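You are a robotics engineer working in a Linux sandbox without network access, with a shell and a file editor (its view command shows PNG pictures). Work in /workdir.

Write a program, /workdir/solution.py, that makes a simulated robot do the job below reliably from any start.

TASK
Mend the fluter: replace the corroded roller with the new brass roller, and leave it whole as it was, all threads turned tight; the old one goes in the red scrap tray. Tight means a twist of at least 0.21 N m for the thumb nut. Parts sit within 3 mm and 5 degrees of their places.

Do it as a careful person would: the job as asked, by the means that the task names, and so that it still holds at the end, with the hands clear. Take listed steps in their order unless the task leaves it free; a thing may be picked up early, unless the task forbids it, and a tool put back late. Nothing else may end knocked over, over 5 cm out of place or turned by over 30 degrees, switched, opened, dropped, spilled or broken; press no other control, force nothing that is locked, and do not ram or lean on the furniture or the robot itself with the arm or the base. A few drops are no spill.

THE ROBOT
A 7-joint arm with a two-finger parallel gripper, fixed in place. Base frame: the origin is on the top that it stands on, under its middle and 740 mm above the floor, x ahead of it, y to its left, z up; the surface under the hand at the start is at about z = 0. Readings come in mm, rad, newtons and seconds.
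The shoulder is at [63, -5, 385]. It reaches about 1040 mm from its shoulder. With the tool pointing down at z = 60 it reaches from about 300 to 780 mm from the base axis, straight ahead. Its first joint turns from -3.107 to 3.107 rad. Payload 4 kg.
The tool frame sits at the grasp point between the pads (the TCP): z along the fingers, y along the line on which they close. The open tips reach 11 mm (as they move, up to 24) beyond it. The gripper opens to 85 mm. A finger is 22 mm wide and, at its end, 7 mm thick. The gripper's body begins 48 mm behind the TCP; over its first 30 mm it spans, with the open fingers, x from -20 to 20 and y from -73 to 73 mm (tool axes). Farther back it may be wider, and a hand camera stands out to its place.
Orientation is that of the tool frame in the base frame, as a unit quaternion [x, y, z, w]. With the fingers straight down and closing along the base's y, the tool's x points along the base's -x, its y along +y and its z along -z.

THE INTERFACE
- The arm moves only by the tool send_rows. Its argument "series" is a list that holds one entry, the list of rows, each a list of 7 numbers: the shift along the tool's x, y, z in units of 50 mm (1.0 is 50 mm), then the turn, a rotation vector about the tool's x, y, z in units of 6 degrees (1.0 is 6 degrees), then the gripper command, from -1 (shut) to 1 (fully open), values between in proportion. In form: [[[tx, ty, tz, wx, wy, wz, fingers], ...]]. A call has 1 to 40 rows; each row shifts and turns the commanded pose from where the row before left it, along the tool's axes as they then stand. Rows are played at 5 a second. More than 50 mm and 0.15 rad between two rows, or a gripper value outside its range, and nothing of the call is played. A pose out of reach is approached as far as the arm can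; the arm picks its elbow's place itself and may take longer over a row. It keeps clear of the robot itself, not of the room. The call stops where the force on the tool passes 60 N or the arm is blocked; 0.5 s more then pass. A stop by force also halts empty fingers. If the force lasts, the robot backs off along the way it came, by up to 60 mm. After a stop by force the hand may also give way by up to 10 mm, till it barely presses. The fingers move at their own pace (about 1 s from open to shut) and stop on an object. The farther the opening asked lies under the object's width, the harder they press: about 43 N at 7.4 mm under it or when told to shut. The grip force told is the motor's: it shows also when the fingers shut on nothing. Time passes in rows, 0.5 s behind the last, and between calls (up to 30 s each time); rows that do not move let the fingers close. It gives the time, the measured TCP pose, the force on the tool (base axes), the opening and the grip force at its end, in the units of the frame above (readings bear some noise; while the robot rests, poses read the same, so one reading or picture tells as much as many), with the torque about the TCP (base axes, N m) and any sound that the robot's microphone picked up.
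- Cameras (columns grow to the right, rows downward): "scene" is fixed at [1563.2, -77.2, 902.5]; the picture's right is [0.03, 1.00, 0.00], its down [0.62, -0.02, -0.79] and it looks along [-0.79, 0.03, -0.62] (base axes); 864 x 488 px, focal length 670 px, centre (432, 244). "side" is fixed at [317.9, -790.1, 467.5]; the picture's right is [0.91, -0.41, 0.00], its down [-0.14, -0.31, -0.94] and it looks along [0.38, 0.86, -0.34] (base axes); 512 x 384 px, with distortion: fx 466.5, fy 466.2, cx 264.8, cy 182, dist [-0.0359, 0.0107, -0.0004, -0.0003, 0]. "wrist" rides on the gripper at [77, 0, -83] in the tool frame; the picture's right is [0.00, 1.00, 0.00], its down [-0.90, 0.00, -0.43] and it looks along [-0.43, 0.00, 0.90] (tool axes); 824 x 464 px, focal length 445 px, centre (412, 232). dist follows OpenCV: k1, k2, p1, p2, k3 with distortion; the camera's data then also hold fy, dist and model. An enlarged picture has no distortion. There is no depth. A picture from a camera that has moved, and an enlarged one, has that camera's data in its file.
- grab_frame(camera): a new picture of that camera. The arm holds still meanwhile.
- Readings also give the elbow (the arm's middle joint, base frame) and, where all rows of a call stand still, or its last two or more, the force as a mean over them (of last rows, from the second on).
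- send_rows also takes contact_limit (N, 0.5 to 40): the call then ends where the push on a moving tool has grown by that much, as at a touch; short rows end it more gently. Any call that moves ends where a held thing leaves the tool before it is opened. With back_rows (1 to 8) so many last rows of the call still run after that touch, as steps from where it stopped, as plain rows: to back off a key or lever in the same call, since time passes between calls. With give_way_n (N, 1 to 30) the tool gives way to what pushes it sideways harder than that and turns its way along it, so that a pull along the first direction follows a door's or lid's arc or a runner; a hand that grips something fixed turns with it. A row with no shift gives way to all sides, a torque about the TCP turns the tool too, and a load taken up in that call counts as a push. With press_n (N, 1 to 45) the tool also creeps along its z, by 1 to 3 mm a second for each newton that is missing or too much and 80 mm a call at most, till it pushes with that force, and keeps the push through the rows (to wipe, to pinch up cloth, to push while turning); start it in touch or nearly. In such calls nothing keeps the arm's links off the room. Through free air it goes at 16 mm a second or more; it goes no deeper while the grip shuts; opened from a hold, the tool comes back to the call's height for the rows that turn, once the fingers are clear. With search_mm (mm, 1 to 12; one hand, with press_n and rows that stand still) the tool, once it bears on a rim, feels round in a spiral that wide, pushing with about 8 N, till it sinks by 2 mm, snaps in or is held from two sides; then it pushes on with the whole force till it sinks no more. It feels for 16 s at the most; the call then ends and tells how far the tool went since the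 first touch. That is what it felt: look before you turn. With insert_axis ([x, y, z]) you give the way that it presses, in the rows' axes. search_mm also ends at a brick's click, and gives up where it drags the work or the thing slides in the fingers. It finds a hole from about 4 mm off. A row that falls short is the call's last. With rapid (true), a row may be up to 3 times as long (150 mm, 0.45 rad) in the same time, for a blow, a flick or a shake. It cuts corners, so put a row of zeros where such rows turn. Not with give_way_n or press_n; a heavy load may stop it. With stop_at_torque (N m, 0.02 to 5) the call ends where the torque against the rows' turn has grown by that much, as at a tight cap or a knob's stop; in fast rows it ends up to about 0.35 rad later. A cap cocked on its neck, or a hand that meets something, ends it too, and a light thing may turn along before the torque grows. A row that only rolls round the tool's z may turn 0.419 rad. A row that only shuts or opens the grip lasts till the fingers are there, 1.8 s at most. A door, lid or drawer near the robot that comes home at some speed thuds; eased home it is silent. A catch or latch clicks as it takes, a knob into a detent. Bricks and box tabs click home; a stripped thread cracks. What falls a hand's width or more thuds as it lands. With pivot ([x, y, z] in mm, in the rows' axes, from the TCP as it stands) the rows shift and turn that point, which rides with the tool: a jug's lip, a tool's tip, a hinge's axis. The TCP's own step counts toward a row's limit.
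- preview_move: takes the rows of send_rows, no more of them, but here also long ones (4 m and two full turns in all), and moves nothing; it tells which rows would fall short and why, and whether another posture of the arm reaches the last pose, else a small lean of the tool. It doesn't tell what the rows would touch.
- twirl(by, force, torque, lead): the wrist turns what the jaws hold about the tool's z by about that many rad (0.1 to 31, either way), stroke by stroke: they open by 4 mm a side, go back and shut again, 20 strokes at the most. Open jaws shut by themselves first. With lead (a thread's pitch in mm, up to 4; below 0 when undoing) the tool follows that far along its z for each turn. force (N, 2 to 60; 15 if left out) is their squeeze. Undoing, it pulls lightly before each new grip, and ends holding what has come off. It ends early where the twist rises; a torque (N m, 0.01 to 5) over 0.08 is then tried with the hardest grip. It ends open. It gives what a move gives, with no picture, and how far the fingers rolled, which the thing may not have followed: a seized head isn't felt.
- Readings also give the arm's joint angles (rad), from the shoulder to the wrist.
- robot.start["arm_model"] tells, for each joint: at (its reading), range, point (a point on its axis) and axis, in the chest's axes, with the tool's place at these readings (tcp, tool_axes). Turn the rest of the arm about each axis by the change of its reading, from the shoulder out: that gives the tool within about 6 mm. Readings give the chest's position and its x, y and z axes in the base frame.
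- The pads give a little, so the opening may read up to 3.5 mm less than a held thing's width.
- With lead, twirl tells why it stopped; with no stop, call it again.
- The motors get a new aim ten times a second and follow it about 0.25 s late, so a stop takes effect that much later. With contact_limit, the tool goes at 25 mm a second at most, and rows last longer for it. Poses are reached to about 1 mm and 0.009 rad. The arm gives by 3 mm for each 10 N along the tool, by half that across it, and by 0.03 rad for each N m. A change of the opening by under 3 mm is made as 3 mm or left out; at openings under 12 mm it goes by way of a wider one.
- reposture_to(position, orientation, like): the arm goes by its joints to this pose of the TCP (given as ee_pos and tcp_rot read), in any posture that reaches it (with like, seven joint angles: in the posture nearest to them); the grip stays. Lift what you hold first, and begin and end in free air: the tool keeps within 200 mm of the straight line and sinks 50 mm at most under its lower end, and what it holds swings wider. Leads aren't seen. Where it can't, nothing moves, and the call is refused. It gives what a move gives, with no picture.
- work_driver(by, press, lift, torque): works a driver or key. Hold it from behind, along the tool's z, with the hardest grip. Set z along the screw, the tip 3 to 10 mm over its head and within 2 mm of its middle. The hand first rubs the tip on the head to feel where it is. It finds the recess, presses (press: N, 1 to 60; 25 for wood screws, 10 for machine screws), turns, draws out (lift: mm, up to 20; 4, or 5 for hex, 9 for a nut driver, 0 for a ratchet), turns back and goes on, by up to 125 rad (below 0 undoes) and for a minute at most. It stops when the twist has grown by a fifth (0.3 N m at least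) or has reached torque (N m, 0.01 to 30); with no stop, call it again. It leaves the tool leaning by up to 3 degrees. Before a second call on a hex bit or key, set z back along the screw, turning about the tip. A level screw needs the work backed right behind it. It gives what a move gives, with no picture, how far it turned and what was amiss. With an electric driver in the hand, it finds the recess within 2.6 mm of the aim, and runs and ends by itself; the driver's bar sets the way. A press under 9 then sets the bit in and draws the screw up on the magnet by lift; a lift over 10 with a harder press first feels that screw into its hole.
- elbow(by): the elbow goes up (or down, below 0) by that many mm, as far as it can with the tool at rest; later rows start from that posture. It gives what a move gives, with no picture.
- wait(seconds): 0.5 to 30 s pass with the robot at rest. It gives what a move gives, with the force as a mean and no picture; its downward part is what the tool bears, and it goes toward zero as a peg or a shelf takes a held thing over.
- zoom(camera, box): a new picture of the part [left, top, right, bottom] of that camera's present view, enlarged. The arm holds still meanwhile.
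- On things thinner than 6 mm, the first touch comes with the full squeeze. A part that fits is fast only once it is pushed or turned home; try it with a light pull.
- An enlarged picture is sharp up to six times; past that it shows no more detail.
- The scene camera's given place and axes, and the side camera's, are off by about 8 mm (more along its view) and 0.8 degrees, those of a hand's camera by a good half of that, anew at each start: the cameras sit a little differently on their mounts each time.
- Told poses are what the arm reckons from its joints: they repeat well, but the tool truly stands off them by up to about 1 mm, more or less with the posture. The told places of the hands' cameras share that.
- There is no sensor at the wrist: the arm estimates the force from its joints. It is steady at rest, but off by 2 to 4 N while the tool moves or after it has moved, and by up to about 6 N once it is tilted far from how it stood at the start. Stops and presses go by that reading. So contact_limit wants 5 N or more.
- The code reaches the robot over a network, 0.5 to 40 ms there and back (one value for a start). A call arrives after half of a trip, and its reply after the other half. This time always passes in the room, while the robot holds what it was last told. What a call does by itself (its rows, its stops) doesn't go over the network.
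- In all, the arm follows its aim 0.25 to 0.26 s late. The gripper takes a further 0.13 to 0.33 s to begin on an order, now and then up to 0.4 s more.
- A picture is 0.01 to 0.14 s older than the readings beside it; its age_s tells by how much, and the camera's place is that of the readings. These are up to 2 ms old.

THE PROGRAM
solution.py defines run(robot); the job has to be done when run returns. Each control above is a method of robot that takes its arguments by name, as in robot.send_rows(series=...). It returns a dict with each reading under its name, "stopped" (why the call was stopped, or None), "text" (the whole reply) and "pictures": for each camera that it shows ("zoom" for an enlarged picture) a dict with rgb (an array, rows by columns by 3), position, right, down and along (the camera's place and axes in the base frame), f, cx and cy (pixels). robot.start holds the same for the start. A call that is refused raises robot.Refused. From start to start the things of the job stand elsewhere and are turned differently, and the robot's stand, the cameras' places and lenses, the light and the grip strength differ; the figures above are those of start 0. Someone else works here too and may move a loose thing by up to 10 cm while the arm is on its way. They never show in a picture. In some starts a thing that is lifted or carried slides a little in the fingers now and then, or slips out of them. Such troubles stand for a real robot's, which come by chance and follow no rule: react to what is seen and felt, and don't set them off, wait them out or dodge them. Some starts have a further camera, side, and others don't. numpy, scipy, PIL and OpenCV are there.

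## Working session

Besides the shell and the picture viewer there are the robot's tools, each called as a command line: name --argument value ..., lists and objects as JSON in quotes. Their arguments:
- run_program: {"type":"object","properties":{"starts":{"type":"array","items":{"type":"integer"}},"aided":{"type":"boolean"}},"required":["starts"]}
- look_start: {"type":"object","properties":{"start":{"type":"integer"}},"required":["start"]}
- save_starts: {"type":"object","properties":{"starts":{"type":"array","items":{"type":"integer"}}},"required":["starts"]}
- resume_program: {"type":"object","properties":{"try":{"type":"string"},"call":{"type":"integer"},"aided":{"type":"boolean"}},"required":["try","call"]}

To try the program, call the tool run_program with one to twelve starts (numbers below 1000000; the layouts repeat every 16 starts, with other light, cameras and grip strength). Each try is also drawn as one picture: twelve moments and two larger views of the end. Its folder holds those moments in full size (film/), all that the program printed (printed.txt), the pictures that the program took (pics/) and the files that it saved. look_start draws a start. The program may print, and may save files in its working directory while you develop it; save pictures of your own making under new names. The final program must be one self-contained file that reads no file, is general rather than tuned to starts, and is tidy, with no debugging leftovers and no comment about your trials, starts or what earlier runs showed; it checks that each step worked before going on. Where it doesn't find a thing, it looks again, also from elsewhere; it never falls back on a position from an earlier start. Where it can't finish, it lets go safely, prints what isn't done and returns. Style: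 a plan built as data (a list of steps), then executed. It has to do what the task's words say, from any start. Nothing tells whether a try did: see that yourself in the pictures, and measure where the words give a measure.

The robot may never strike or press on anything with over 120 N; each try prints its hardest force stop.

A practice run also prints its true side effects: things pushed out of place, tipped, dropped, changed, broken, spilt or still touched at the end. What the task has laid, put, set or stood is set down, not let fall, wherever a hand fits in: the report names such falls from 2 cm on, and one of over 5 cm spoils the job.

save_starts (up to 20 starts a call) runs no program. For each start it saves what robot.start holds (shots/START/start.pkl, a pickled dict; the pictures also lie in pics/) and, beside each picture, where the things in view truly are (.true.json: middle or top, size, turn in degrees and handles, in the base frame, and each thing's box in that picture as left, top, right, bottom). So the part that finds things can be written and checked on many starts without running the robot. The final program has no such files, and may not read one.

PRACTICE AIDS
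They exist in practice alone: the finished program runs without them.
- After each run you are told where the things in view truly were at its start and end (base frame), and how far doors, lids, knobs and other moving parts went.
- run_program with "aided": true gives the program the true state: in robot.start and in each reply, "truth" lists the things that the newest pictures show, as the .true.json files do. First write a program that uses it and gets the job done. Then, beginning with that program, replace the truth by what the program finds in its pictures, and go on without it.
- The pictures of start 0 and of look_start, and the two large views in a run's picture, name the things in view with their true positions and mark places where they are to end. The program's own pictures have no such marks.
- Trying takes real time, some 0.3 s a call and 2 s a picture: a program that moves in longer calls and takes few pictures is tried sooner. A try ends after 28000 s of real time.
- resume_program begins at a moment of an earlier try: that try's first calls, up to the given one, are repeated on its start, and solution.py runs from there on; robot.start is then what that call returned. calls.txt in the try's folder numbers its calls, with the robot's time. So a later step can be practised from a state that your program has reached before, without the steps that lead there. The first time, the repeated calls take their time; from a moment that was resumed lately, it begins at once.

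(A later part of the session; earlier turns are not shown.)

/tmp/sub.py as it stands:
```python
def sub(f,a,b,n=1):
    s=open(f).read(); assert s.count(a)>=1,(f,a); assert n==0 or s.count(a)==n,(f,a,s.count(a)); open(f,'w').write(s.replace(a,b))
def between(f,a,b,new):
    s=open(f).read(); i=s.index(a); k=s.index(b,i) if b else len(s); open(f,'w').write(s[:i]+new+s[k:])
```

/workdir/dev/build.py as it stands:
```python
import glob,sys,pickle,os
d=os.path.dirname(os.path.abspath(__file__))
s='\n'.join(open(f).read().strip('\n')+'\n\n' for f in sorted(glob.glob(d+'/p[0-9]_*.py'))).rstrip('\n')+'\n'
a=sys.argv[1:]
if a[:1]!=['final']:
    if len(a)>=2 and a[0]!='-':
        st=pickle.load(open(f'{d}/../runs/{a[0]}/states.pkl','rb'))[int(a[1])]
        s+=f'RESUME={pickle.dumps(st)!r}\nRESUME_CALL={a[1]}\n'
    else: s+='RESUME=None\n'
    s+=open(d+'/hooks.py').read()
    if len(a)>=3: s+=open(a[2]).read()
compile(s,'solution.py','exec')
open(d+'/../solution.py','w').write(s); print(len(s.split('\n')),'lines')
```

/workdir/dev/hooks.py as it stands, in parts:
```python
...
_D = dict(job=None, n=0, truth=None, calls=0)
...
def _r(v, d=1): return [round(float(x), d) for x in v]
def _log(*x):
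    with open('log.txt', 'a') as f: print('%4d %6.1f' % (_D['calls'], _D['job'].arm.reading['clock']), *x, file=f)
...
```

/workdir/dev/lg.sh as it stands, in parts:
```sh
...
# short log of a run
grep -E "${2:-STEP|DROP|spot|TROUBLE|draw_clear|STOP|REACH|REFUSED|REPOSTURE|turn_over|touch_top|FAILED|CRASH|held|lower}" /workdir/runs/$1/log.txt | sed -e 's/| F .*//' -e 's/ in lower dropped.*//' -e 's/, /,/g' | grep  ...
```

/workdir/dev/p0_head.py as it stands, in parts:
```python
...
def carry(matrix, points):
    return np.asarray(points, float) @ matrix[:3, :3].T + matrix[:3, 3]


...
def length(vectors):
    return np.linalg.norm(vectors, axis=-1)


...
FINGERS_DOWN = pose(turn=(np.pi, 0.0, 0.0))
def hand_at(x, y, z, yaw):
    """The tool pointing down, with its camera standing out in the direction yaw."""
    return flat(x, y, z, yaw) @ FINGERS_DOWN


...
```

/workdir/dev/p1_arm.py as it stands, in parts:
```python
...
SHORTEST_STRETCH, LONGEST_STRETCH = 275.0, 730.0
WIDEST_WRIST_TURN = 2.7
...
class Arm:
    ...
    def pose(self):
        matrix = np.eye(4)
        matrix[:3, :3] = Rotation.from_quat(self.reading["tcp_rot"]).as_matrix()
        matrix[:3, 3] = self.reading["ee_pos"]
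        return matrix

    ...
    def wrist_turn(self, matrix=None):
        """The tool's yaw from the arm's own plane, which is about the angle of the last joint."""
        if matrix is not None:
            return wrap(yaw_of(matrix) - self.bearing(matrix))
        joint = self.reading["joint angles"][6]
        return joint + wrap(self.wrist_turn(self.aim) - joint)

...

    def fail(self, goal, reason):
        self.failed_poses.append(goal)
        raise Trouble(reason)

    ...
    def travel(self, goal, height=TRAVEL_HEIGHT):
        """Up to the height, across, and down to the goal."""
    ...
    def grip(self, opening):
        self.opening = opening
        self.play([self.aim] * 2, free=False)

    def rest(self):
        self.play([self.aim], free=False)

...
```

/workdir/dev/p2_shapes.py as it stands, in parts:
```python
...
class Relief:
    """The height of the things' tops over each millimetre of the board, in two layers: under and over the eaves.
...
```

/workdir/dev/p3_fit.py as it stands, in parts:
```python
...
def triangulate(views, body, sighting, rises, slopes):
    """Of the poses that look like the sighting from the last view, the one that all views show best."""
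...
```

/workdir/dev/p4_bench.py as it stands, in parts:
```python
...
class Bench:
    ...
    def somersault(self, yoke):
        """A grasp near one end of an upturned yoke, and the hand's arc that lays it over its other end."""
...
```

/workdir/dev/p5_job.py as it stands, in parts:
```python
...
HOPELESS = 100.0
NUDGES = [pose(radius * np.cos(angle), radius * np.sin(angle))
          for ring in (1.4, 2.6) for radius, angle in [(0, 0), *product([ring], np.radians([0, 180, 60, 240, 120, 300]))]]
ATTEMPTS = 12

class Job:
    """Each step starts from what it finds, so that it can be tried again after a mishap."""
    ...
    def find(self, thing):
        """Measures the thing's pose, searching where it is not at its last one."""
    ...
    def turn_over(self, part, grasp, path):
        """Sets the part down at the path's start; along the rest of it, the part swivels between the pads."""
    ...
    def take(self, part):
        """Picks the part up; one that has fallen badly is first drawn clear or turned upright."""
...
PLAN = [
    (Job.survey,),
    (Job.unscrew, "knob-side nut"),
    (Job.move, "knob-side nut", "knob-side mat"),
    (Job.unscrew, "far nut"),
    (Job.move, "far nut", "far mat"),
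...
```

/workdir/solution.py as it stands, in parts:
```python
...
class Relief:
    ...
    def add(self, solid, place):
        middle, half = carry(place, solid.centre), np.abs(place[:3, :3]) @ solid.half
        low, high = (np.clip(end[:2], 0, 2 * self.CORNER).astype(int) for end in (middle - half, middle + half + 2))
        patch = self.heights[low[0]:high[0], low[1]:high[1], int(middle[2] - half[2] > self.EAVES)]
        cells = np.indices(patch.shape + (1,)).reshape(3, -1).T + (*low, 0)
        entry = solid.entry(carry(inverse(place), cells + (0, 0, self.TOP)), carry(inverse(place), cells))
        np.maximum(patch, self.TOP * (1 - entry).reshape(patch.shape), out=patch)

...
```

```bash
cd /workdir; cut -c1-200 runs/030_start42/log.txt
```

```text
 140  314.6 STEP 6 _upturn [-0.3, 1.4, -0.2, 0.4, 0.2, 1.4, -0.6]
 142  315.5   inspect yoke 0.92 [-234.9, -5.2, 34.8, 0.1, 0.0] ERR [-1.7, -0.6, 1.1] yaw 0.1 tilt 0 | F [-0.5, 0.4, 0.0, -0.0] ERR [-1.4, -1.1, 0.0] yaw 0.1 
 142  315.5     grasp cost -0.1 clash -1.9 [-15.9, 0.0, 35.7, -28.6] open 68 lean 29
 145  327.2     feel False [-187.0, -4.8, 79.4, 0.1, -28.6] goal z 80.3 [-0.9, -0.2, 0.0]
 146  329.6     feel False [-203.7, -4.9, 48.3, 0.1, -28.6] goal z 49.6 [0.7, 0.9, 1.3]
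 147  331.6     grip 54.0 38.7 [-204.0, -5.0, 49.4, 0.1, -28.6]
 152  347.6     feel False [-274.3, -89.8, 131.6, -179.7, 57.3] goal z 132.8 [-0.8, 2.1, -1.7]
 153  351.4     feel True [-275.7, -90.0, 114.4, -180.0, 57.5] goal z 107.8 [-0.3, 0.8, 0.3]
 154  351.4    STOP stopped in row 22: the held thing left the tool; the commanded pose is now the measured one [-1.2, 1.0, -1.1]
 154  357.4 !! TROUBLE in turn_over the part slipped out of the fingers [-175.5, -90.8, 39.8, 179.6, 57.6] 25.6
 165  371.9   spot yoke 2 0.92 [-245.5, -82.7, 10.8, -169.4, 0.0] up -1.00 ERR [-0.2, -1.0, 1.5] yaw -0.4 tilt 180
 168  386.6   inspect yoke 0.96 [-246.1, -83.1, 10.6, -169.4, 0.3] ERR [-0.7, -1.4, 1.4] yaw -0.3 tilt 180 | F [-0.2, 0.3, 0.0, 0.0] ERR [-1.1, -1.2, 0.0] yaw 0.1 
 168  386.6     grasp cost 1258.5 clash 369.4 [-23.1, -0.0, 52.7, 43.0] open 68 lean 137
 168  386.6 !! TROUBLE in reach_for the hand cannot get at the yoke [-190.0, -42.2, 164.8, -135.2, 0.1] 85.2
 178  395.3   spot yoke 2 0.89 [-245.5, -82.7, 10.0, -169.5, 0.0] up -1.00 ERR [-0.2, -1.0, 0.8] yaw -0.4 tilt 180
 181  410.9   inspect yoke 0.97 [-246.1, -83.1, 10.1, -169.4, -0.0] ERR [-0.8, -1.3, 0.8] yaw -0.4 tilt 180 | F [-0.0, 0.3, 0.0, -0.0] ERR [-0.9, -1.1, 0.0] yaw 0.0 
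 181  410.9     grasp cost 1254.7 clash 368.5 [-23.1, 0.0, 52.7, 43.0] open 68 lean 137
 181  410.9 !! TROUBLE in reach_for the hand cannot get at the yoke [-189.7, -41.8, 164.8, -135.1, 0.0] 85.2
 181  410.9 !! FAILED the hand cannot get at the yoke
 181  410.9 STEP 7 recover [-0.2, 1.3, -0.4, 0.4, 0.4, 1.5, 0.1]
 184  414.3 END [-0.34, 0.91, -0.56, 0.39, 0.2, 0.24, -2.33] [0.66, 1.48, 0.8, 1.49, 1.25, 1.54, 1.84]
```

```bash
cd /workdir; awk 'length>120{print FILENAME": "FNR": "length": "$0}' dev/p*.py; python3 -m pyflakes --version 2>&1 | head -1; python3 dev/build.py final; python3 - <<'EOF'
import ast,re
s=open('/workdir/solution.py').read(); t=ast.parse(s)
names=set()
for n in ast.walk(t):
    if isinstance(n,(ast.FunctionDef,ast.ClassDef)): names.add(n.name)
for n in t.body:
    if isinstance(n,ast.Assign):
        for x in ast.walk(n.targets[0]):
            if isinstance(x,ast.Name): names.add(x.id)
print([n for n in names if len(re.findall(r'\b%s\b'%n,s))<2])
EOF
grep -n "missed" dev/p5_job.py
```

```text
dev/p1_arm.py: 94: 122:         """What speaks against that pose from the arm's side: the reach, the wrist's angles, and having failed near it."""
dev/p1_arm.py: 99: 121:         return max(length(way) - LONGEST_STRETCH + 6 + 60 * lean, 0) + 0.3 * max(SHORTEST_STRETCH - length(way[:2]), 0) \
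dev/p4_bench.py: 262: 121:         return [triangulate(views, thing, sighting, np.arange(0, 110, 3) + lie[2, 3] - sighting[2, 3], thing.kind.slopes)
dev/p4_bench.py: 277: 121:         relief = Relief(self.board.pose, [body for body in others if not body.held], carry(self.board.pose, (0, 300, 0)))
dev/p5_job.py: 13: 122:           for ring in (1.4, 2.6) for radius, angle in [(0, 0), *product([ring], np.radians([0, 180, 60, 240, 120, 300]))]]
python3.13: No module named pyflakes
1787 lines
['run']
66:        if thing.missed or self.inspect(thing) < CLEARLY_SEEN:
68:            if thing.missed or sighted + self.inspect(thing) < CLEARLY_SEEN + BARELY_SEEN + 0.05:
69:                thing.missed = True
98:            part.missed = part.hemmed_in = True
104:            part.missed = True
132:            part.missed = True
201:        part.held, part.missed, part.seat = False, seat is None, seat
233:            part.held, part.missed, part.pose = False, True, self.arm.pose @ part.pose
332:        if nut.missed or nut.seat != stud:
```

```bash
cd /workdir; cat > /tmp/e5.py <<'EOF'
import sys; sys.path.insert(0,'/tmp')
from sub import *
f1,f4,f5='/workdir/dev/p1_arm.py','/workdir/dev/p4_bench.py','/workdir/dev/p5_job.py'
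sub(f1,'''"""What speaks against that pose from the arm's side: the reach, the wrist's angles, and having failed near it."""''','''"""What speaks against that pose for the arm: its reach, the wrist's angles, and having failed near it."""''')
between(f1,'''        return max(length(way) - LONGEST_STRETCH + 6''','''    def fail(self''','''        too_far, too_near = length(way) - LONGEST_STRETCH + 6 + 60 * lean, SHORTEST_STRETCH - length(way[:2])
        return max(too_far, 0) + 0.3 * max(too_near, 0) + 10 * lean * max(swivel - 1.0, 0) \\
            + 100 * max(bend - 1.9 + 0.2 * lean, 0) + 20 * max(wrung - WIDEST_WRIST_TURN, 0) + 0.3 * wrung \\
            + 8 * failures

''')
sub(f4,'''        return [triangulate(views, thing, sighting, np.arange(0, 110, 3) + lie[2, 3] - sighting[2, 3], thing.kind.slopes)
''','''        heights = np.arange(0, 110, 3)
        return [triangulate(views, thing, sighting, heights + lie[2, 3] - sighting[2, 3], thing.kind.slopes)
''')
sub(f4,'''        relief = Relief(self.board.pose, [body for body in others if not body.held], carry(self.board.pose, (0, 300, 0)))
''','''        behind_leaflet = carry(self.board.pose, (0, 300, 0))
        relief = Relief(self.board.pose, [body for body in others if not body.held], behind_leaflet)
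''')
between(f5,'NUDGES = [','ATTEMPTS = 12','''NUDGES = [pose(*ring * np.array(way)) for ring in (1.4, 2.6)
          for way in ((0, 0), (1, 0), (-1, 0), (0.5, 0.87), (-0.5, -0.87), (-0.5, 0.87), (0.5, -0.87))]
''')
EOF
python3 /tmp/e5.py; awk 'length>120{print FILENAME": "FNR": "length": "$0}' dev/p*.py
cat > dev/x_stress.py <<'EOF'

# stress: an upturned yoke, and nuts let fall beside the frame
def _upturn(job):
    y = job.bench.named['yoke']
    if _D.get('upturned'): return
    job.find(y); _D['upturned'] = True
    y.pose = y.pose @ pose(z=-9) @ FINGERS_DOWN
    job.turn_over(y, *job.bench.somersault(y))
    _log('UPTURNED')
def _letfall(job, name):
    if 'rng' not in _D: _D['rng'] = np.random.default_rng(int(job.robot.start['pictures']['wrist']['rgb'].sum()) + SEED)
    if _D.get('fell') == _D['step']: return
    nut, rng = job.bench.named[name], _D['rng']
    job.find(nut); job.take(nut); _D['fell'] = _D['step']
    u, v = rng.uniform(-60, 60), rng.choice((-1, 1, 1)) * rng.uniform(30, 46)
    job.arm.travel(job.bench.board.pose @ hand_at(u, v, 149, 0 if abs(job.arm.wrist_turn(job.bench.board.pose)) < 1.6 else np.pi), 149)
    job.arm.grip(50); job.arm.rest(); job.arm.rest()
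    nut.held, nut.missed, nut.seat, nut.pose = False, True, None, job.arm.pose @ nut.pose
    _log('!! DROP', name, _r((u, v)))
_k, _f = 'knob-side nut', 'far nut'
PLAN[11:11] = [(_letfall, _k), (Job.move, _k, 'knob-side mat'), (_letfall, _f), (Job.move, _f, 'far mat'), (_letfall, _k), (Job.move, _k, 'knob-side mat'), (_letfall, _f), (Job.move, _f, 'far mat'), (_letfall, _k)]
PLAN[10:10] = [(_upturn,)]
SEED = 1
EOF
python3 dev/build.py - - dev/x_stress.py
```

```text
1911 lines
```

run_program --starts '[0,1,3,9,10,12,20,29]' --aided true

```text
start 0: the program ran to its end; ended at 2026 s after 927 calls; force stops 0; side effects: none; picture: runs/031_start0/film.png
truly, at the start (base frame, mm): new brass roller middle [722.0, 49.0, 33.0], turned 45.0 degrees; top roller middle [565.0, -99.0, 72.0], turned 45.0 degrees; green yoke middle [559.0, -106.0, 88.0], turned 45.0 degrees; thumb nut middle [508.0, -133.0, 106.0], turned 45.0 degrees; thumb nut middle [610.0, -79.0, 106.0], turned 45.0 degrees; corroded roller middle [558.0, -106.0, 46.0], turned 45.0 degrees; red scrap tray top [792.0, -21.0, 13.0], turned 45.0 degrees; fluter leaflet middle [353.0, 88.0, 133.0], turned 40.0 degrees
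truly, at the end (base frame, mm): new brass roller middle [558.0, -106.0, 46.0], turned 45.0 degrees; top roller middle [566.0, -100.0, 72.0], turned 45.0 degrees; green yoke middle [561.0, -105.0, 88.0], turned 45.0 degrees; thumb nut middle [509.0, -132.0, 106.0], turned -103.0 degrees; thumb nut middle [610.0, -78.0, 106.0], turned -127.0 degrees; corroded roller middle [785.0, -30.0, 26.0], turned 45.0 degrees; red scrap tray top [793.0, -20.0, 13.0], turned 45.0 degrees; fluter frame middle [559.0, -105.0, 60.0], turned 45.0 degrees; fluter work board middle [570.0, -116.0, 20.0], turned 45.0 degrees; red scrap tray middle [793.0, -20.0, 22.0], turned 45.0 degrees; fluter leaflet middle [353.0, 88.0, 133.0], turned 40.0 degrees
The fluter is mended, and the corroded roller lies in the scrap tray.

start 1: the program ran to its end; ended at 2122 s after 938 calls; force stops 0; side effects: none; picture: runs/031_start1/film.png
truly, at the start (base frame, mm): new brass roller middle [476.0, 545.0, 33.0], turned 90.0 degrees; top roller middle [469.0, 329.0, 72.0], turned 90.0 degrees; green yoke middle [470.0, 320.0, 88.0], turned 90.0 degrees; thumb nut middle [453.0, 265.0, 106.0], turned 90.0 degrees; thumb nut middle [487.0, 375.0, 106.0], turned 90.0 degrees; corroded roller middle [470.0, 320.0, 46.0], turned 90.0 degrees; red scrap tray top [575.0, 545.0, 13.0], turned 90.0 degrees; fluter leaflet middle [186.0, 332.0, 133.0], turned 95.0 degrees; fluter frame middle [470.0, 320.0, 60.0], turned 90.0 degrees
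truly, at the end (base frame, mm): new brass roller middle [470.0, 320.0, 46.0], turned 90.0 degrees; top roller middle [471.0, 329.0, 72.0], turned 90.0 degrees; green yoke middle [471.0, 321.0, 88.0], turned -90.0 degrees; thumb nut middle [453.0, 265.0, 106.0], turned -137.0 degrees; thumb nut middle [487.0, 375.0, 106.0], turned -60.0 degrees; corroded roller middle [579.0, 536.0, 26.0], turned 91.0 degrees; red scrap tray top [575.0, 545.0, 13.0], turned 90.0 degrees; fluter frame middle [470.0, 320.0, 60.0], turned 90.0 degrees; fluter work board middle [485.0, 320.0, 20.0], turned 90.0 degrees; red scrap tray middle [575.0, 545.0, 22.0], turned 90.0 degrees; fluter leaflet middle [185.0, 332.0, 133.0], turned 95.0 degrees
The fluter is mended, and the corroded roller lies in the scrap tray.

start 3: the program ran to its end; ended at 2106 s after 924 calls; force stops 0; side effects: fl nut1 was dropped, not set down; fl nut0 was dropped, not set down; picture: runs/031_start3/film.png
truly, at the start (base frame, mm): new brass roller middle [375.0, 156.0, 33.0], turned 135.0 degrees; top roller middle [523.0, -1.0, 72.0], turned 135.0 degrees; green yoke middle [530.0, -7.0, 88.0], turned 135.0 degrees; thumb nut middle [557.0, -58.0, 106.0], turned 135.0 degrees; thumb nut middle [503.0, 44.0, 106.0], turned 135.0 degrees; corroded roller middle [530.0, -7.0, 46.0], turned 135.0 degrees; red scrap tray top [487.0, 200.0, 13.0], turned 131.0 degrees; fluter frame middle [530.0, -7.0, 60.0], turned 135.0 degrees; fluter work board middle [541.0, 4.0, 20.0], turned 135.0 degrees; fluter leaflet middle [360.0, -240.0, 133.0], turned 142.0 degrees; red scrap tray middle [487.0, 200.0, 22.0], turned 131.0 degrees
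truly, at the end (base frame, mm): new brass roller middle [531.0, -7.0, 46.0], turned 135.0 degrees; top roller middle [525.0, 1.0, 72.0], turned 135.0 degrees; green yoke middle [531.0, -6.0, 88.0], turned 135.0 degrees; thumb nut middle [558.0, -57.0, 106.0], turned -114.0 degrees; thumb nut middle [504.0, 44.0, 106.0], turned -157.0 degrees; corroded roller middle [484.0, 205.0, 26.0], turned 131.0 degrees; red scrap tray top [483.0, 203.0, 13.0], turned 131.0 degrees; fluter frame middle [531.0, -7.0, 60.0], turned 135.0 degrees; fluter work board middle [541.0, 4.0, 20.0], turned 135.0 degrees; red scrap tray middle [483.0, 203.0, 22.0], turned 131.0 degrees
The fluter is mended, and the corroded roller lies in the scrap tray.

start 9: the program ran to its end; ended at 1600 s after 759 calls; force stops 0; side effects: none; picture: runs/031_start9/film.png
truly, at the start (base frame, mm): new brass roller middle [375.0, 227.0, 33.0], turned 135.0 degrees; top roller middle [523.0, 70.0, 72.0], turned 135.0 degrees; green yoke middle [530.0, 64.0, 88.0], turned 135.0 degrees; thumb nut middle [557.0, 13.0, 106.0], turned 135.0 degrees; thumb nut middle [503.0, 115.0, 106.0], turned 135.0 degrees; corroded roller middle [530.0, 63.0, 46.0], turned 135.0 degrees; red scrap tray top [432.0, 305.0, 13.0], turned -54.0 degrees; fluter frame middle [530.0, 64.0, 60.0], turned 135.0 degrees; fluter work board middle [541.0, 74.0, 20.0], turned 135.0 degrees; fluter leaflet middle [353.0, -177.0, 133.0], turned 129.0 degrees; red scrap tray middle [432.0, 305.0, 22.0], turned -54.0 degrees
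truly, at the end (base frame, mm): new brass roller middle [532.0, 63.0, 46.0], turned 135.0 degrees; top roller middle [525.0, 71.0, 72.0], turned 135.0 degrees; green yoke middle [531.0, 65.0, 88.0], turned 135.0 degrees; thumb nut middle [558.0, 13.0, 106.0], turned 93.0 degrees; thumb nut middle [504.0, 115.0, 106.0], turned 41.0 degrees; corroded roller middle [434.0, 308.0, 26.0], turned 126.0 degrees; red scrap tray top [432.0, 305.0, 13.0], turned -54.0 degrees; fluter frame middle [531.0, 64.0, 60.0], turned 135.0 degrees; fluter work board middle [541.0, 74.0, 20.0], turned 135.0 degrees; red scrap tray middle [432.0, 305.0, 22.0], turned -54.0 degrees
The fluter is mended, and the corroded roller lies in the scrap tray.

start 10: the program ran to its end; ended at 827 s after 370 calls; force stops 0; side effects: none; picture: runs/031_start10/film.png
truly, at the start (base frame, mm): new brass roller middle [446.0, 156.0, 33.0], turned 135.0 degrees; top roller middle [594.0, -1.0, 72.0], turned 135.0 degrees; green yoke middle [601.0, -7.0, 88.0], turned 135.0 degrees; thumb nut middle [628.0, -58.0, 106.0], turned 135.0 degrees; thumb nut middle [574.0, 44.0, 106.0], turned 135.0 degrees; corroded roller middle [601.0, -7.0, 46.0], turned 135.0 degrees; red scrap tray top [522.0, 210.0, 13.0], turned 121.0 degrees; fluter leaflet middle [479.0, -261.0, 133.0], turned 137.0 degrees; fluter frame middle [601.0, -7.0, 60.0], turned 135.0 degrees; fluter work board middle [612.0, 4.0, 20.0], turned 135.0 degrees; red scrap tray middle [522.0, 210.0, 22.0], turned 121.0 degrees
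truly, at the end (base frame, mm): new brass roller middle [602.0, -6.0, 46.0], turned 135.0 degrees; top roller middle [595.0, 1.0, 72.0], turned 135.0 degrees; green yoke middle [921.0, -240.0, 16.0], turned -20.0 degrees; thumb nut middle [559.0, -112.0, 16.0], turned 114.0 degrees; thumb nut middle [495.0, -48.0, 16.0], turned 108.0 degrees; corroded roller middle [522.0, 210.0, 26.0], turned 121.0 degrees; red scrap tray top [522.0, 210.0, 13.0], turned 121.0 degrees; fluter frame middle [601.0, -7.0, 60.0], turned 135.0 degrees; fluter work board middle [612.0, 4.0, 20.0], turned 135.0 degrees; fluter leaflet middle [479.0, -261.0, 133.0], turned 137.0 degrees; green shorts middle [813.0, -562.0, 29.0], its own corners (two of the hem, then the upper outer ends) [[853.0, -535.0, 1.0], [771.0, -460.0, 1.0], [675.0, -528.0, 5.0], [756.0, -643.0, 3.0]], the middle of its top edge [739.0, -523.0, 1.0], 19% lying open
Stopped: the hand met something on its way down. Not done:
  move yoke: top of the frame
  _letfall knob-side nut
  move knob-side nut: knob-side mat
  _letfall far nut
  move far nut: far mat
  _letfall knob-side nut
  move knob-side nut: knob-side mat
  _letfall far nut
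  move far nut: far mat
  _letfall knob-side nut
  move knob-side nut: knob-side stud
  tighten knob-side nut: knob-side stud
  move far nut: far stud
  tighten far nut: far stud
  confirm corroded roller: scrap tray
  withdraw

start 12: the program ran to its end; ended at 1585 s after 769 calls; force stops 0; side effects: none; picture: runs/031_start12/film.png
truly, at the start (base frame, mm): new brass roller middle [722.0, 49.0, 33.0], turned 45.0 degrees; top roller middle [565.0, -99.0, 72.0], turned 45.0 degrees; green yoke middle [559.0, -106.0, 88.0], turned 45.0 degrees; thumb nut middle [508.0, -133.0, 106.0], turned 45.0 degrees; thumb nut middle [610.0, -79.0, 106.0], turned 45.0 degrees; corroded roller middle [558.0, -106.0, 46.0], turned 45.0 degrees; red scrap tray top [792.0, -21.0, 13.0], turned 45.0 degrees; fluter frame middle [559.0, -106.0, 60.0], turned 45.0 degrees; fluter work board middle [569.0, -117.0, 20.0], turned 45.0 degrees; fluter leaflet middle [344.0, 122.0, 133.0], turned 42.0 degrees; red scrap tray middle [792.0, -21.0, 22.0], turned 45.0 degrees
truly, at the end (base frame, mm): new brass roller middle [559.0, -104.0, 46.0], turned 45.0 degrees; top roller middle [567.0, -98.0, 72.0], turned 45.0 degrees; green yoke middle [561.0, -104.0, 88.0], turned 45.0 degrees; thumb nut middle [509.0, -131.0, 106.0], turned -70.0 degrees; thumb nut middle [611.0, -77.0, 106.0], turned 166.0 degrees; corroded roller middle [783.0, -24.0, 26.0], turned 45.0 degrees; red scrap tray top [793.0, -20.0, 13.0], turned 45.0 degrees; fluter frame middle [560.0, -104.0, 60.0], turned 45.0 degrees; fluter work board middle [570.0, -115.0, 20.0], turned 45.0 degrees; red scrap tray middle [793.0, -20.0, 22.0], turned 45.0 degrees
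The fluter is mended, and the corroded roller lies in the scrap tray.

start 20: the program ran to its end; ended at 3147 s after 757 calls; force stops 0; side effects: fl yoke on the floor; picture: runs/031_start20/film.png
truly, at the start (base frame, mm): new brass roller middle [476.0, 545.0, 33.0], turned 90.0 degrees; top roller middle [469.0, 329.0, 72.0], turned 90.0 degrees; green yoke middle [470.0, 320.0, 88.0], turned 90.0 degrees; thumb nut middle [453.0, 265.0, 106.0], turned 90.0 degrees; thumb nut middle [487.0, 375.0, 106.0], turned 90.0 degrees; corroded roller middle [470.0, 320.0, 46.0], turned 90.0 degrees; red scrap tray top [583.0, 410.0, 13.0], turned 89.0 degrees; fluter leaflet middle [197.0, 302.0, 133.0], turned 94.0 degrees; fluter frame middle [470.0, 320.0, 60.0], turned 90.0 degrees
truly, at the end (base frame, mm): 
Stopped: the yoke is not to be seen. Not done:
  move yoke: top of the frame
  _letfall knob-side nut
  move knob-side nut: knob-side mat
  _letfall far nut
  move far nut: far mat
  _letfall knob-side nut
  move knob-side nut: knob-side mat
  _letfall far nut
  move far nut: far mat
  _letfall knob-side nut
  move knob-side nut: knob-side stud
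  tighten knob-side nut: knob-side stud
  move far nut: far stud
  tighten far nut: far stud
  confirm corroded roller: scrap tray
  withdraw

start 29: the program ran to its end; ended at 1872 s after 821 calls; force stops 0; side effects: fl nut0 was dropped, not set down; fl nut1 was dropped, not set down; picture: runs/031_start29/film.png
truly, at the start (base frame, mm): new brass roller middle [476.0, 545.0, 33.0], turned 90.0 degrees; top roller middle [469.0, 330.0, 72.0], turned 90.0 degrees; green yoke middle [470.0, 320.0, 88.0], turned 90.0 degrees; thumb nut middle [453.0, 265.0, 106.0], turned 90.0 degrees; thumb nut middle [487.0, 375.0, 106.0], turned 90.0 degrees; corroded roller middle [469.0, 320.0, 46.0], turned 90.0 degrees; red scrap tray top [575.0, 545.0, 13.0], turned 90.0 degrees; fluter frame middle [470.0, 320.0, 60.0], turned 90.0 degrees; fluter leaflet middle [200.0, 287.0, 133.0], turned 92.0 degrees; fluter work board middle [485.0, 320.0, 20.0], turned 90.0 degrees
truly, at the end (base frame, mm): new brass roller middle [470.0, 321.0, 46.0], turned 90.0 degrees; top roller middle [470.0, 330.0, 72.0], turned 90.0 degrees; green yoke middle [470.0, 320.0, 88.0], turned 90.0 degrees; thumb nut middle [453.0, 265.0, 106.0], turned 153.0 degrees; thumb nut middle [487.0, 375.0, 106.0], turned -51.0 degrees; corroded roller middle [578.0, 535.0, 26.0], turned 90.0 degrees; red scrap tray top [575.0, 545.0, 13.0], turned 90.0 degrees; fluter frame middle [470.0, 320.0, 60.0], turned 90.0 degrees; fluter work board middle [485.0, 320.0, 20.0], turned 90.0 degrees; red scrap tray middle [575.0, 545.0, 22.0], turned 90.0 degrees; fluter leaflet middle [200.0, 287.0, 133.0], turned 92.0 degrees
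The fluter is mended, and the corroded roller lies in the scrap tray.
```

```bash
cd /workdir; for s in 10 20; do echo "== $s"; sed -n '/STEP 10/,$p' runs/031_start$s/log.txt | sed -e 's/| F .*//' -e 's/, /,/g' | tr -s ' ' | cut -c1-170 | head -48; done
```

```text
== 10
 221 433.2 STEP 10 _upturn [-0.1,0.8,-0.2,1.5,0.2,0.8,-0.9]
 224 439.4 feel False [-218.7,-6.1,106.2,179.9,0.0] goal z 106.5 [0.8,-0.4,0.8]
 226 440.1 inspect yoke 0.97 [-234.4,-5.3,34.5,-0.0,0.0] ERR [0.0,-0.6,0.8] yaw -0.1 tilt 0 
 226 440.1 grasp cost -0.1 clash -1.6 [-15.9,0.0,35.7,-28.6] open 68 lean 29
 229 451.7 feel False [-185.3,-6.5,80.0,0.2,-28.5] goal z 80.0 [-0.4,-2.5,1.1]
 230 454.0 feel False [-201.8,-5.7,48.7,0.1,-28.5] goal z 49.3 [0.6,-0.2,0.0]
 231 456.0 grip 54.0 32.1 [-202.0,-6.3,49.2,0.1,-28.5]
 235 461.0 STOP stopped in row 23: the held thing left the tool; the commanded pose is now the measured one [0.8,-2.1,-0.7]
 235 466.4 !! TROUBLE in turn_over the part slipped out of the fingers [-263.0,-77.7,243.1,-139.1,44.8] 7.2
 238 469.5 STEP 11 move yoke top of the frame [0.3,1.0,0.4,1.3,0.8,0.5,-1.1]
 245 476.8 spot yoke 2 0.79 [-110.1,167.7,18.5,179.8,-2.0] up 0.64 ERR [281.5,220.8,-4.3] yaw -25.3 tilt 23
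 248 491.8 spot yoke 3 0.92 [-389.8,-66.2,27.0,-155.4,-4.8] up 0.92 ERR [0.6,-0.7,1.1] yaw -0.5 tilt 23
 250 511.3 feel False [-298.6,-41.8,96.0,-146.6,16.3] goal z 95.8 [0.2,-0.9,0.5]
 252 512.0 inspect yoke 1.00 [-389.3,-66.9,26.6,-155.4,-4.8] ERR [1.1,-1.4,0.7] yaw -0.5 tilt 23 
 252 512.0 grasp cost 100.8 clash -0.3 [29.5,-0.0,27.5,22.9] open 68 lean 28
 252 512.0 !! TROUBLE in reach_for the hand cannot get at the yoke [-298.7,-41.7,96.3,-146.6,16.3] 68.4
 263 523.3 spot yoke 2 0.86 [-390.0,-66.1,26.8,-155.3,-4.8] up 0.93 ERR [0.5,-0.9,0.7] yaw -0.4 tilt 23
 265 539.3 feel False [-302.5,-42.8,95.5,-147.2,16.6] goal z 96.4 [-0.1,-1.5,0.6]
 267 540.0 inspect yoke 0.99 [-389.4,-66.7,26.4,-155.6,-4.7] ERR [1.1,-1.5,0.3] yaw -0.6 tilt 23 
 267 540.0 grasp cost 94.7 clash -1.0 [29.5,-0.0,27.5,22.9] open 68 lean 27
 268 541.8 feel False [-307.6,-35.1,73.8,-147.2,16.6] goal z 73.6 [0.5,-1.1,0.8]
 269 541.8 REACH ['out of reach,approached as far as the arm can: row 3 (row 3: joint 4 at its end (1 is at the shoulder); short by 4.0 mm and 0.0 rad)']
 269 542.9 feel True [-312.5,-37.8,69.2,-147.6,17.1] goal z 42.4 [-0.9,-1.3,-1.0]
 269 542.9 !! TROUBLE in reach_for the fingers met something on their way to the yoke [-312.5,-37.8,69.2,-147.6,17.1] 68.4
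 280 554.6 spot yoke 2 0.78 [-390.8,-65.6,25.1,-155.3,-4.7] up 0.93 ERR [-0.3,-0.4,-0.9] yaw -0.4 tilt 23
 283 568.7 spot yoke 3 0.76 [-390.2,-66.0,26.7,-155.2,-4.3] up 0.93 ERR [0.2,-0.7,0.7] yaw -0.3 tilt 23
 286 584.6 spot yoke 4 0.75 [-390.2,-66.0,26.7,-155.2,-4.3] up 0.93 ERR [0.2,-0.7,0.7] yaw -0.3 tilt 23
 288 603.6 REACH ['out of reach,approached as far as the arm can: row 6 (row 6: joint 7 at its end (1 is at the shoulder); short by 5.0 mm and 0.0 rad)']
 288 605.4 feel True [-294.9,-35.7,143.0,35.7,-16.0] goal z 95.5 [1.0,-2.1,2.0]
 288 605.4 !! TROUBLE in inspect the hand met something on its way down [-294.9,-35.7,143.0,35.7,-16.0] 68.0
 294 611.6 REPOSTURE [0.218,1.236,1.923,0.616,-1.354,1.667,-2.834] -> [-0.225,0.48,0.038,1.309,-0.021,1.356,0.017] None
 295 620.4 REACH ['out of reach,approached as far as the arm can: row 27 (row 27: joint 7 at its end (1 is at the shoulder); short by 4.0 mm and 0.035 rad)']
 296 627.1 REACH ['out of reach,approached as far as the arm can: row 1 (row 1: joint 7 at its end (1 is at the shoulder); short by 3.0 mm and 0.035 rad)']
 297 628.0 REACH ['out of reach,approached as far as the arm can: row 6 (row 6: joint 7 at its end (1 is at the shoulder); short by 5.0 mm and 0.0 rad)']
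 297 629.7 feel True [-294.1,-37.0,143.9,34.8,-16.9] goal z 95.5 [-0.1,-1.5,1.2]
 297 629.7 !! TROUBLE in inspect the hand met something on its way down [-294.1,-37.0,143.9,34.8,-16.9] 68.0
 303 635.6 REPOSTURE [0.222,1.232,1.906,0.614,-1.339,1.651,-2.861] -> [-0.229,0.478,0.03,1.312,-0.014,1.353,0.014] None
 304 644.5 REACH ['out of reach,approached as far as the arm can: row 27 (row 27: joint 7 at its end (1 is at the shoulder); short by 4.0 mm and 0.035 rad)']
 305 651.2 REACH ['out of reach,approached as far as the arm can: row 1 (row 1: joint 7 at its end (1 is at the shoulder); short by 4.0 mm and 0.035 rad)']
 306 652.0 REACH ['out of reach,approached as far as the arm can: row 6 (row 6: joint 7 at its end (1 is at the shoulder); short by 5.0 mm and 0.0 rad)']
 306 653.7 feel True [-293.4,-36.0,143.7,34.9,-16.9] goal z 95.5 [1.1,-1.3,0.1]
 306 653.7 !! TROUBLE in inspect the hand met something on its way down [-293.4,-36.0,143.7,34.9,-16.9] 68.0
 312 659.8 REPOSTURE [0.216,1.23,1.901,0.604,-1.337,1.653,-2.864] -> [-0.241,0.48,0.009,1.311,-0.007,1.353,0.009] None
 313 668.8 REACH ['out of reach,approached as far as the arm can: row 27 (row 27: joint 7 at its end (1 is at the shoulder); short by 4.0 mm and 0.035 rad)']
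 314 675.5 REACH ['out of reach,approached as far as the arm can: row 1 (row 1: joint 7 at its end (1 is at the shoulder); short by 3.0 mm and 0.017 rad)']
 315 676.3 REACH ['out of reach,approached as far as the arm can: row 6 (row 6: joint 7 at its end (1 is at the shoulder); short by 4.0 mm and 0.0 rad)']
 315 678.0 feel True [-293.6,-36.7,144.5,34.5,-17.1] goal z 95.5 [1.4,-1.9,0.6]
 315 678.0 !! TROUBLE in inspect the hand met something on its way down [-293.6,-36.7,144.5,34.5,-17.1] 68.4
== 20
 219 433.7 STEP 10 _upturn [0.3,0.9,-0.6,1.6,0.6,0.9,0.4]
 222 440.8 feel False [-234.1,-5.3,101.8,-0.2,-0.1] goal z 102.8 [-1.0,0.1,0.8]
 224 441.5 inspect yoke 0.99 [-234.9,-5.3,34.9,-0.0,-0.1] ERR [0.6,-1.0,1.2] yaw -0.1 tilt 0 
 224 441.5 grasp cost -0.9 clash -1.9 [-10.7,0.0,41.1,43.0] open 68 lean 43
 227 453.8 feel False [-293.6,-4.9,74.7,179.8,-43.0] goal z 74.3 [1.2,0.1,2.1]
 228 456.9 feel False [-271.2,-5.7,48.8,179.8,-42.9] goal z 48.7 [-0.4,0.9,1.6]
 229 458.4 grip 54.0 38.1 [-271.0,-5.4,49.8,179.8,-42.9]
 234 471.7 feel False [-249.3,-90.3,132.1,-180.0,57.1] goal z 132.6 [-1.7,-0.1,0.0]
 235 475.9 feel True [-249.0,-89.9,110.8,179.8,57.2] goal z 107.6 [-0.4,-0.7,2.0]
 238 483.2 turn_over [-172.2,-90.0,33.1,180.0,57.3] [-147.6,-89.0,48.0,-179.9,57.4] [-201.6,-89.7,1.4,-179.7,-79.7] up 0.18 [0.83,1.51,0.34,0.78,0.38,1.57,-2.39]
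 238 483.2 UPTURNED
 238 483.2 STEP 11 move yoke top of the frame [0.8,1.5,0.3,0.8,0.4,1.6,-2.4]
 245 492.6 spot yoke 2 1.00 [-217.3,-90.1,10.3,-179.8,0.0] up -1.00 ERR [0.0,-0.9,1.1] yaw 0.1 tilt 180
 248 505.0 inspect yoke 1.00 [-217.7,-90.1,10.0,-179.8,0.2] ERR [-0.3,-0.9,0.7] yaw 0.0 tilt 180 
 248 505.0 grasp cost -0.9 clash -2.4 [-10.7,0.0,41.1,-43.0] open 68 lean 43
 250 514.9 feel False [-277.3,-90.2,57.8,-179.8,-42.4] goal z 58.5 [0.0,0.5,2.0]
 251 517.2 feel False [-253.5,-89.8,31.7,-179.8,-42.7] goal z 32.8 [-0.3,0.3,0.0]
 252 519.2 grip 54.0 38.0 [-253.6,-90.1,31.7,-179.7,-42.6]
 257 527.6 STOP stopped in row 7: the held thing left the tool; the commanded pose is now the measured one [-1.2,0.2,1.8]
 257 529.4 !! TROUBLE in feel the part slipped out of the fingers [-250.5,-91.0,208.3,-179.9,57.2] 23.2
 267 540.9 spot yoke 2 0.59 [-45.1,-75.8,59.1,-178.7,10.4] up 0.57 
 270 554.1 spot yoke 3 0.65 [-32.2,-71.2,50.3,178.4,5.7] up 0.56 
 273 569.0 spot yoke 4 0.61 [-239.3,-232.6,-7.1,179.8,-1.4] up -0.99 
 277 586.1 spot yoke 5 0.61 [-239.2,-232.7,-6.6,179.8,-1.9] up -0.98 
 280 601.3 spot yoke 6 0.65 [223.6,108.7,17.9,179.8,-0.0] up 1.00 
 283 618.3 spot yoke 7 0.52 [73.2,-94.6,51.5,177.3,-8.3] up 0.88 
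 286 639.2 spot yoke 8 0.54 [72.6,-94.5,50.8,177.8,-7.5] up 0.88 
 289 662.3 spot yoke 9 0.55 [72.5,-94.4,50.4,177.8,-6.8] up 0.88 
 292 687.7 spot yoke 10 0.56 [-39.7,198.8,22.6,-173.2,3.2] up 0.78 
 295 719.6 spot yoke 11 0.56 [-38.5,196.9,24.8,-176.0,-0.0] up 0.76 
 297 753.7 feel False [-35.3,148.7,81.7,3.9,-0.1] goal z 82.0 [0.9,-0.3,2.3]
 299 754.4 inspect yoke 0.37 [-38.5,196.9,24.8,-176.0,-0.0] 
 299 754.4 !! TROUBLE in find the yoke is not to be seen [-35.4,148.5,82.0,3.9,-0.2] 61.3
 310 767.6 spot yoke 2 0.57 [-40.1,197.1,21.2,-176.1,-0.0] up 1.00 
 313 780.6 spot yoke 3 0.67 [7.9,41.4,106.1,177.7,-14.9] up -0.96 
 316 799.5 spot yoke 4 0.56 [8.0,41.1,105.3,178.0,-14.3] up -0.96 
 320 820.3 spot yoke 5 0.74 [117.2,-67.9,58.6,179.2,8.1] up 0.01 
 323 839.1 inspect yoke 0.36 [117.2,-67.9,58.6,179.2,8.1] 
 323 839.1 !! TROUBLE in find the yoke is not to be seen [117.4,-67.8,164.4,-49.9,-0.0] 85.1
 333 847.4 spot yoke 2 0.60 [122.5,-8.6,31.0,90.6,0.0] up 1.00 
 336 863.4 spot yoke 3 0.59 [122.9,5.0,14.9,89.8,-0.0] up 1.00 
 339 884.7 spot yoke 4 0.54 [101.9,-91.7,44.0,173.7,-5.8] up 0.91 
 343 906.0 spot yoke 5 0.59 [104.1,-96.4,41.2,178.4,-2.1] up 0.98 
 346 926.4 spot yoke 6 0.59 [104.0,-96.2,41.0,178.9,-0.7] up 0.98 
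 349 949.7 spot yoke 7 0.56 [104.2,-96.0,40.2,179.2,-0.1] up 0.98 
 352 974.6 spot yoke 8 0.55 [104.1,-96.0,40.3,179.4,0.2] up 0.98 
 355 1001.5 spot yoke 9 0.58 [-145.6,171.4,12.1,161.9,-17.6] up 0.67 
 358 1024.8 spot yoke 10 0.55 [-145.5,171.8,11.7,163.3,-17.0] up 0.66 
```

```bash
cd /workdir; for s in 0 1 3 9 12 29; do echo "== $s"; grep -E "DROP|TROUBLE|draw_clear|REACH|REFUSED|REPOSTURE|turn_over|touch_top|UPTURNED" runs/031_start$s/log.txt | sed -e 's/| F .*//' -e 's/, /,/g' -e 's/turn_over .* up/turn_over up/' -e 's/\(turn_over up [-0-9.]*\).*/\1/' | tr -s ' ' | cut -c1-125; done
```

```text
== 0
 241 486.1 turn_over up 0.18
 241 486.1 UPTURNED
 266 552.2 turn_over up 0.18
 309 629.2 !! DROP knob-side nut [40.5,41.7]
 337 703.7 turn_over up -1.00
 356 739.8 REPOSTURE [-1.36,1.026,-1.665,2.058,0.85,0.459,0.237] -> [0.045,0.476,-0.005,1.318,0.007,1.346,-0.003] None
 357 746.2 !! TROUBLE in turn_over the part slipped out of the fingers [99.2,97.3,296.2,-26.1,-12.4] 0.0
 381 799.3 turn_over up 0.00
 400 837.4 REPOSTURE [-1.405,0.798,-1.482,2.098,0.166,0.284,0.848] -> [0.026,0.48,-0.017,1.312,0.005,1.351,0.002] None
 405 857.1 turn_over up 1.00
 448 928.9 !! DROP far nut [19.1,-39.1]
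 491 999.7 !! DROP knob-side nut [32.0,31.9]
 531 1063.8 !! DROP far nut [25.6,-38.2]
 546 1104.0 draw_clear far nut [30.1,-42.7,23.8,135.0,0.5] [23.6,-64.4,70.5,-104.9,-34.2]
 565 1147.0 draw_clear far nut [30.1,-42.6,23.9,135.0,0.5] [23.8,-65.3,68.9,-105.0,-34.4]
 584 1190.1 draw_clear far nut [30.6,-41.8,23.9,135.0,0.6] [24.3,-63.8,69.2,-105.3,-34.5]
 611 1247.8 turn_over up -1.00
 633 1297.7 turn_over up -0.00
 655 1345.9 turn_over up 1.00
 658 1350.0 REPOSTURE [-1.813,0.859,-1.672,2.042,0.253,0.754,0.941] -> [-0.236,0.476,-0.005,1.316,0.0,1.347,0.005] None
 697 1417.0 !! DROP knob-side nut [-41.1,36.3]
 748 1513.5 turn_over up -1.00
 767 1550.8 REPOSTURE [-1.382,0.84,-1.485,2.059,0.204,0.337,0.848] -> [0.026,0.48,-0.033,1.312,0.017,1.349,-0.009] None
 772 1572.7 turn_over up -0.00
 791 1608.3 REPOSTURE [-1.403,0.822,-1.485,2.079,0.147,0.33,0.901] -> [0.028,0.478,-0.028,1.314,0.017,1.347,-0.014] None
 796 1628.5 turn_over up 1.00
 864 1811.7 touch_top 112.9 [1.5,0.0,-0.3]
 914 2004.5 touch_top 112.7 [2.0,-0.2,-0.9]
== 1
 240 480.3 turn_over up 0.18
 240 480.3 UPTURNED
 243 484.2 REPOSTURE [-1.07,0.848,-1.447,2.068,0.117,0.257,0.939] -> [0.319,0.48,-0.016,1.312,0.009,1.353,-0.005] None
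 265 552.5 turn_over up -0.07
 319 650.5 !! DROP knob-side nut [-10.7,39.1]
 344 716.5 !! TROUBLE in feel the part slipped out of the fingers [86.8,104.6,97.9,-0.2,-0.1] 0.0
 367 756.2 REPOSTURE [-0.454,0.834,-1.487,2.056,0.525,0.271,0.454] -> [0.899,0.475,-0.019,1.318,0.007,1.344,0.002] None
 372 774.4 turn_over up 0.00
 391 811.4 REPOSTURE [-0.468,0.791,-1.435,2.049,0.169,0.276,0.824] -> [0.876,0.48,-0.052,1.314,0.023,1.349,-0.016] None
 396 831.9 turn_over up 1.00
 437 899.5 !! DROP far nut [-44.5,-39.4]
 462 957.8 turn_over up -1.00
 484 1010.9 turn_over up 0.00
 512 1087.2 turn_over up 1.00
 553 1154.5 !! DROP knob-side nut [-57.9,-42.2]
 572 1191.2 REPOSTURE [-0.339,1.297,-1.56,0.92,0.398,1.6,1.398] -> [0.433,0.478,-0.033,1.312,0.012,1.351,-0.005] None
 573 1200.7 !! TROUBLE in turn_over the part slipped out of the fingers [107.8,104.0,165.1,-0.4,-35.2] 0.0
 621 1280.9 !! DROP far nut [10.7,34.5]
 643 1326.7 turn_over up -1.00
 662 1362.3 REPOSTURE [-0.452,0.845,-1.494,2.059,0.555,0.271,0.428] -> [0.644,0.311,-0.415,1.99,0.246,0.258,-0.117] the held 
 667 1380.9 turn_over up -0.00
 679 1407.4 !! TROUBLE in reach_for the hand met something on its way down [108.9,109.6,70.6,45.2,44.0] 43.6
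 696 1443.3 !! TROUBLE in reach_for the fingers met something on their way to the far nut [112.7,119.2,48.3,-149.7,-43.9] 43.
 724 1509.7 !! TROUBLE in turn_over the part slipped out of the fingers [89.0,106.1,163.1,-0.3,0.3] 0.0
 746 1547.9 REPOSTURE [-0.429,0.929,-1.58,2.068,0.953,0.332,0.04] -> [0.925,0.476,-0.014,1.316,0.003,1.349,0.0] None
 751 1567.5 turn_over up 0.00
 770 1602.7 REPOSTURE [-0.358,0.609,-1.311,1.941,0.063,0.445,0.803] -> [0.887,0.48,-0.031,1.311,0.012,1.351,-0.007] None
 775 1621.5 turn_over up 1.00
 818 1697.3 !! DROP knob-side nut [2.2,-32.6]
 864 1943.2 touch_top 113.1 [1.7,-1.6,-0.8]
 925 2102.1 touch_top 113.0 [0.2,-1.5,-1.3]
== 3
 236 475.6 !! TROUBLE in turn_over the part slipped out of the fingers [-176.5,-90.6,42.5,-179.7,57.2] 13.3
 263 546.6 turn_over up -0.07
 266 550.5 REPOSTURE [0.201,0.574,-0.131,1.662,1.386,0.923,-2.012] -> [-0.093,0.475,-0.023,1.319,0.01,1.344,-0.007] None
 305 624.3 !! DROP knob-side nut [-1.9,33.6]
 348 696.1 !! DROP far nut [-14.7,32.6]
 391 765.8 !! DROP knob-side nut [31.0,-34.7]
 404 795.7 !! TROUBLE in reach_for the fingers met something on their way to the knob-side nut [55.5,-146.7,35.1,-29.8,-54.7]
 429 843.4 turn_over up -1.00
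 451 895.4 turn_over up -0.00
 473 941.0 turn_over up 0.00
 495 993.0 turn_over up 1.00
 535 1058.3 !! DROP far nut [-45.9,39.0]
 557 1102.8 turn_over up -1.00
 575 1143.2 REFUSED reposture_to it found no way there; nothing moved
 580 1157.1 turn_over up -0.00
 582 1159.2 REACH ['out of reach,approached as far as the arm can: row 4 (row 4: joint 5,6 at its end (1 is at the shoulder);
 583 1161.0 REPOSTURE [-0.574,1.035,-0.456,0.648,-3.058,-2.051,2.595] -> [-0.33,0.48,0.007,1.311,-0.003,1.353,0.009] None
 623 1237.8 !! DROP knob-side nut [29.1,39.3]
 642 1286.7 !! TROUBLE in reach_for the fingers met something on their way to the knob-side nut [33.7,62.3,46.1,-104.9,34.0] 
 687 1462.2 !! TROUBLE in reach_for the fingers met something on their way to the knob-side nut [30.3,48.3,76.3,-104.9,0.6] 4
 741 1664.1 turn_over up -1.00
 763 1714.8 turn_over up 0.00
 785 1765.4 turn_over up 1.00
 849 1930.6 touch_top 113.4 [1.5,-2.4,-0.8]
 910 2086.5 touch_top 113.4 [0.8,-1.0,-1.3]
== 9
 239 489.5 turn_over up -0.07
 239 489.5 UPTURNED
 260 551.6 !! TROUBLE in turn_over the part slipped out of the fingers [-179.7,-90.5,53.5,-179.6,57.5] 37.6
 305 628.8 !! DROP knob-side nut [21.9,-44.0]
 347 701.0 !! DROP far nut [59.6,-41.1]
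 390 771.4 !! DROP knob-side nut [59.3,32.6]
 414 826.6 turn_over up -1.00
 436 875.5 turn_over up 0.00
 458 923.8 turn_over up 1.00
 461 930.9 REPOSTURE [1.307,0.072,0.538,2.211,0.885,1.065,-2.08] -> [0.138,0.475,0.021,1.316,-0.009,1.347,0.003] None
 504 1006.3 !! DROP far nut [-8.9,38.9]
 551 1099.2 !! DROP knob-side nut [9.4,34.9]
 572 1141.8 turn_over up -1.00
 594 1190.2 turn_over up 0.00
 597 1195.6 REPOSTURE [1.88,1.035,2.094,2.224,-0.579,0.859,-0.377] -> [0.145,0.478,0.003,1.312,-0.005,1.351,0.007] None
 618 1243.7 turn_over up 1.00
 621 1249.6 REPOSTURE [1.874,1.0,2.07,2.227,-0.552,0.812,-0.398] -> [0.131,0.478,0.01,1.314,-0.005,1.351,0.007] None
 685 1416.0 touch_top 113.1 [-0.8,0.8,0.5]
 746 1576.7 touch_top 113.0 [-0.1,1.2,0.6]
== 12
 239 478.6 turn_over up 0.18
 239 478.6 UPTURNED
 264 541.8 turn_over up 0.18
 309 622.9 !! DROP knob-side nut [14.0,36.4]
 337 693.3 turn_over up -1.00
 356 731.5 REPOSTURE [-1.367,1.007,-1.648,2.054,0.782,0.445,0.298] -> [0.04,0.476,-0.005,1.316,0.002,1.349,0.0] None
 361 750.2 turn_over up -0.00
 380 786.4 REPOSTURE [-1.405,0.833,-1.485,2.066,0.148,0.346,0.916] -> [0.03,0.475,-0.01,1.318,0.005,1.346,0.0] None
 385 804.5 turn_over up 1.00
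 426 870.8 !! DROP far nut [21.1,35.4]
 448 917.0 turn_over up -1.00
 470 966.0 turn_over up 0.00
 492 1015.5 turn_over up 1.00
 495 1019.3 REPOSTURE [-1.794,0.93,-1.737,2.044,0.393,0.773,0.791] -> [-0.234,0.475,-0.003,1.321,0.002,1.344,0.002] None
 534 1086.7 !! DROP knob-side nut [-43.3,33.6]
 579 1167.0 !! DROP far nut [38.2,-30.7]
 622 1237.2 !! DROP knob-side nut [-43.0,-30.1]
 695 1413.0 touch_top 113.3 [0.3,0.7,-0.3]
 756 1565.6 touch_top 113.1 [-0.1,0.4,0.5]
== 29
 240 492.4 turn_over up 0.18
 240 492.4 UPTURNED
 263 553.9 turn_over up 0.18
 303 625.8 !! DROP knob-side nut [9.5,-42.7]
 326 683.4 turn_over up 0.00
 348 731.6 turn_over up 1.00
 351 735.8 REPOSTURE [-0.531,1.016,-1.67,2.094,0.969,0.421,0.086] -> [0.864,0.48,-0.024,1.311,0.009,1.353,-0.007] None
 391 805.6 !! DROP far nut [-5.3,40.6]
 413 858.2 turn_over up 0.00
 435 906.4 turn_over up 1.00
 478 980.5 !! DROP knob-side nut [37.2,40.5]
 518 1046.1 !! DROP far nut [59.1,-33.4]
 561 1120.0 !! DROP knob-side nut [58.4,40.8]
 610 1346.7 touch_top 113.8 [0.4,0.5,2.7]
 680 1453.3 turn_over up -1.00
 699 1491.2 REPOSTURE [-0.452,0.824,-1.468,2.051,0.415,0.265,0.571] -> [0.901,0.482,-0.019,1.307,0.007,1.356,-0.002] None
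 704 1510.0 turn_over up -0.00
 726 1555.9 turn_over up -0.00
 745 1590.0 REPOSTURE [-0.087,0.22,-1.016,2.138,0.274,0.126,-0.04] -> [0.897,0.478,-0.021,1.314,0.012,1.351,-0.003] None
 750 1608.5 turn_over up 1.00
 808 1852.0 touch_top 113.4 [-1.0,0.5,1.1]
```

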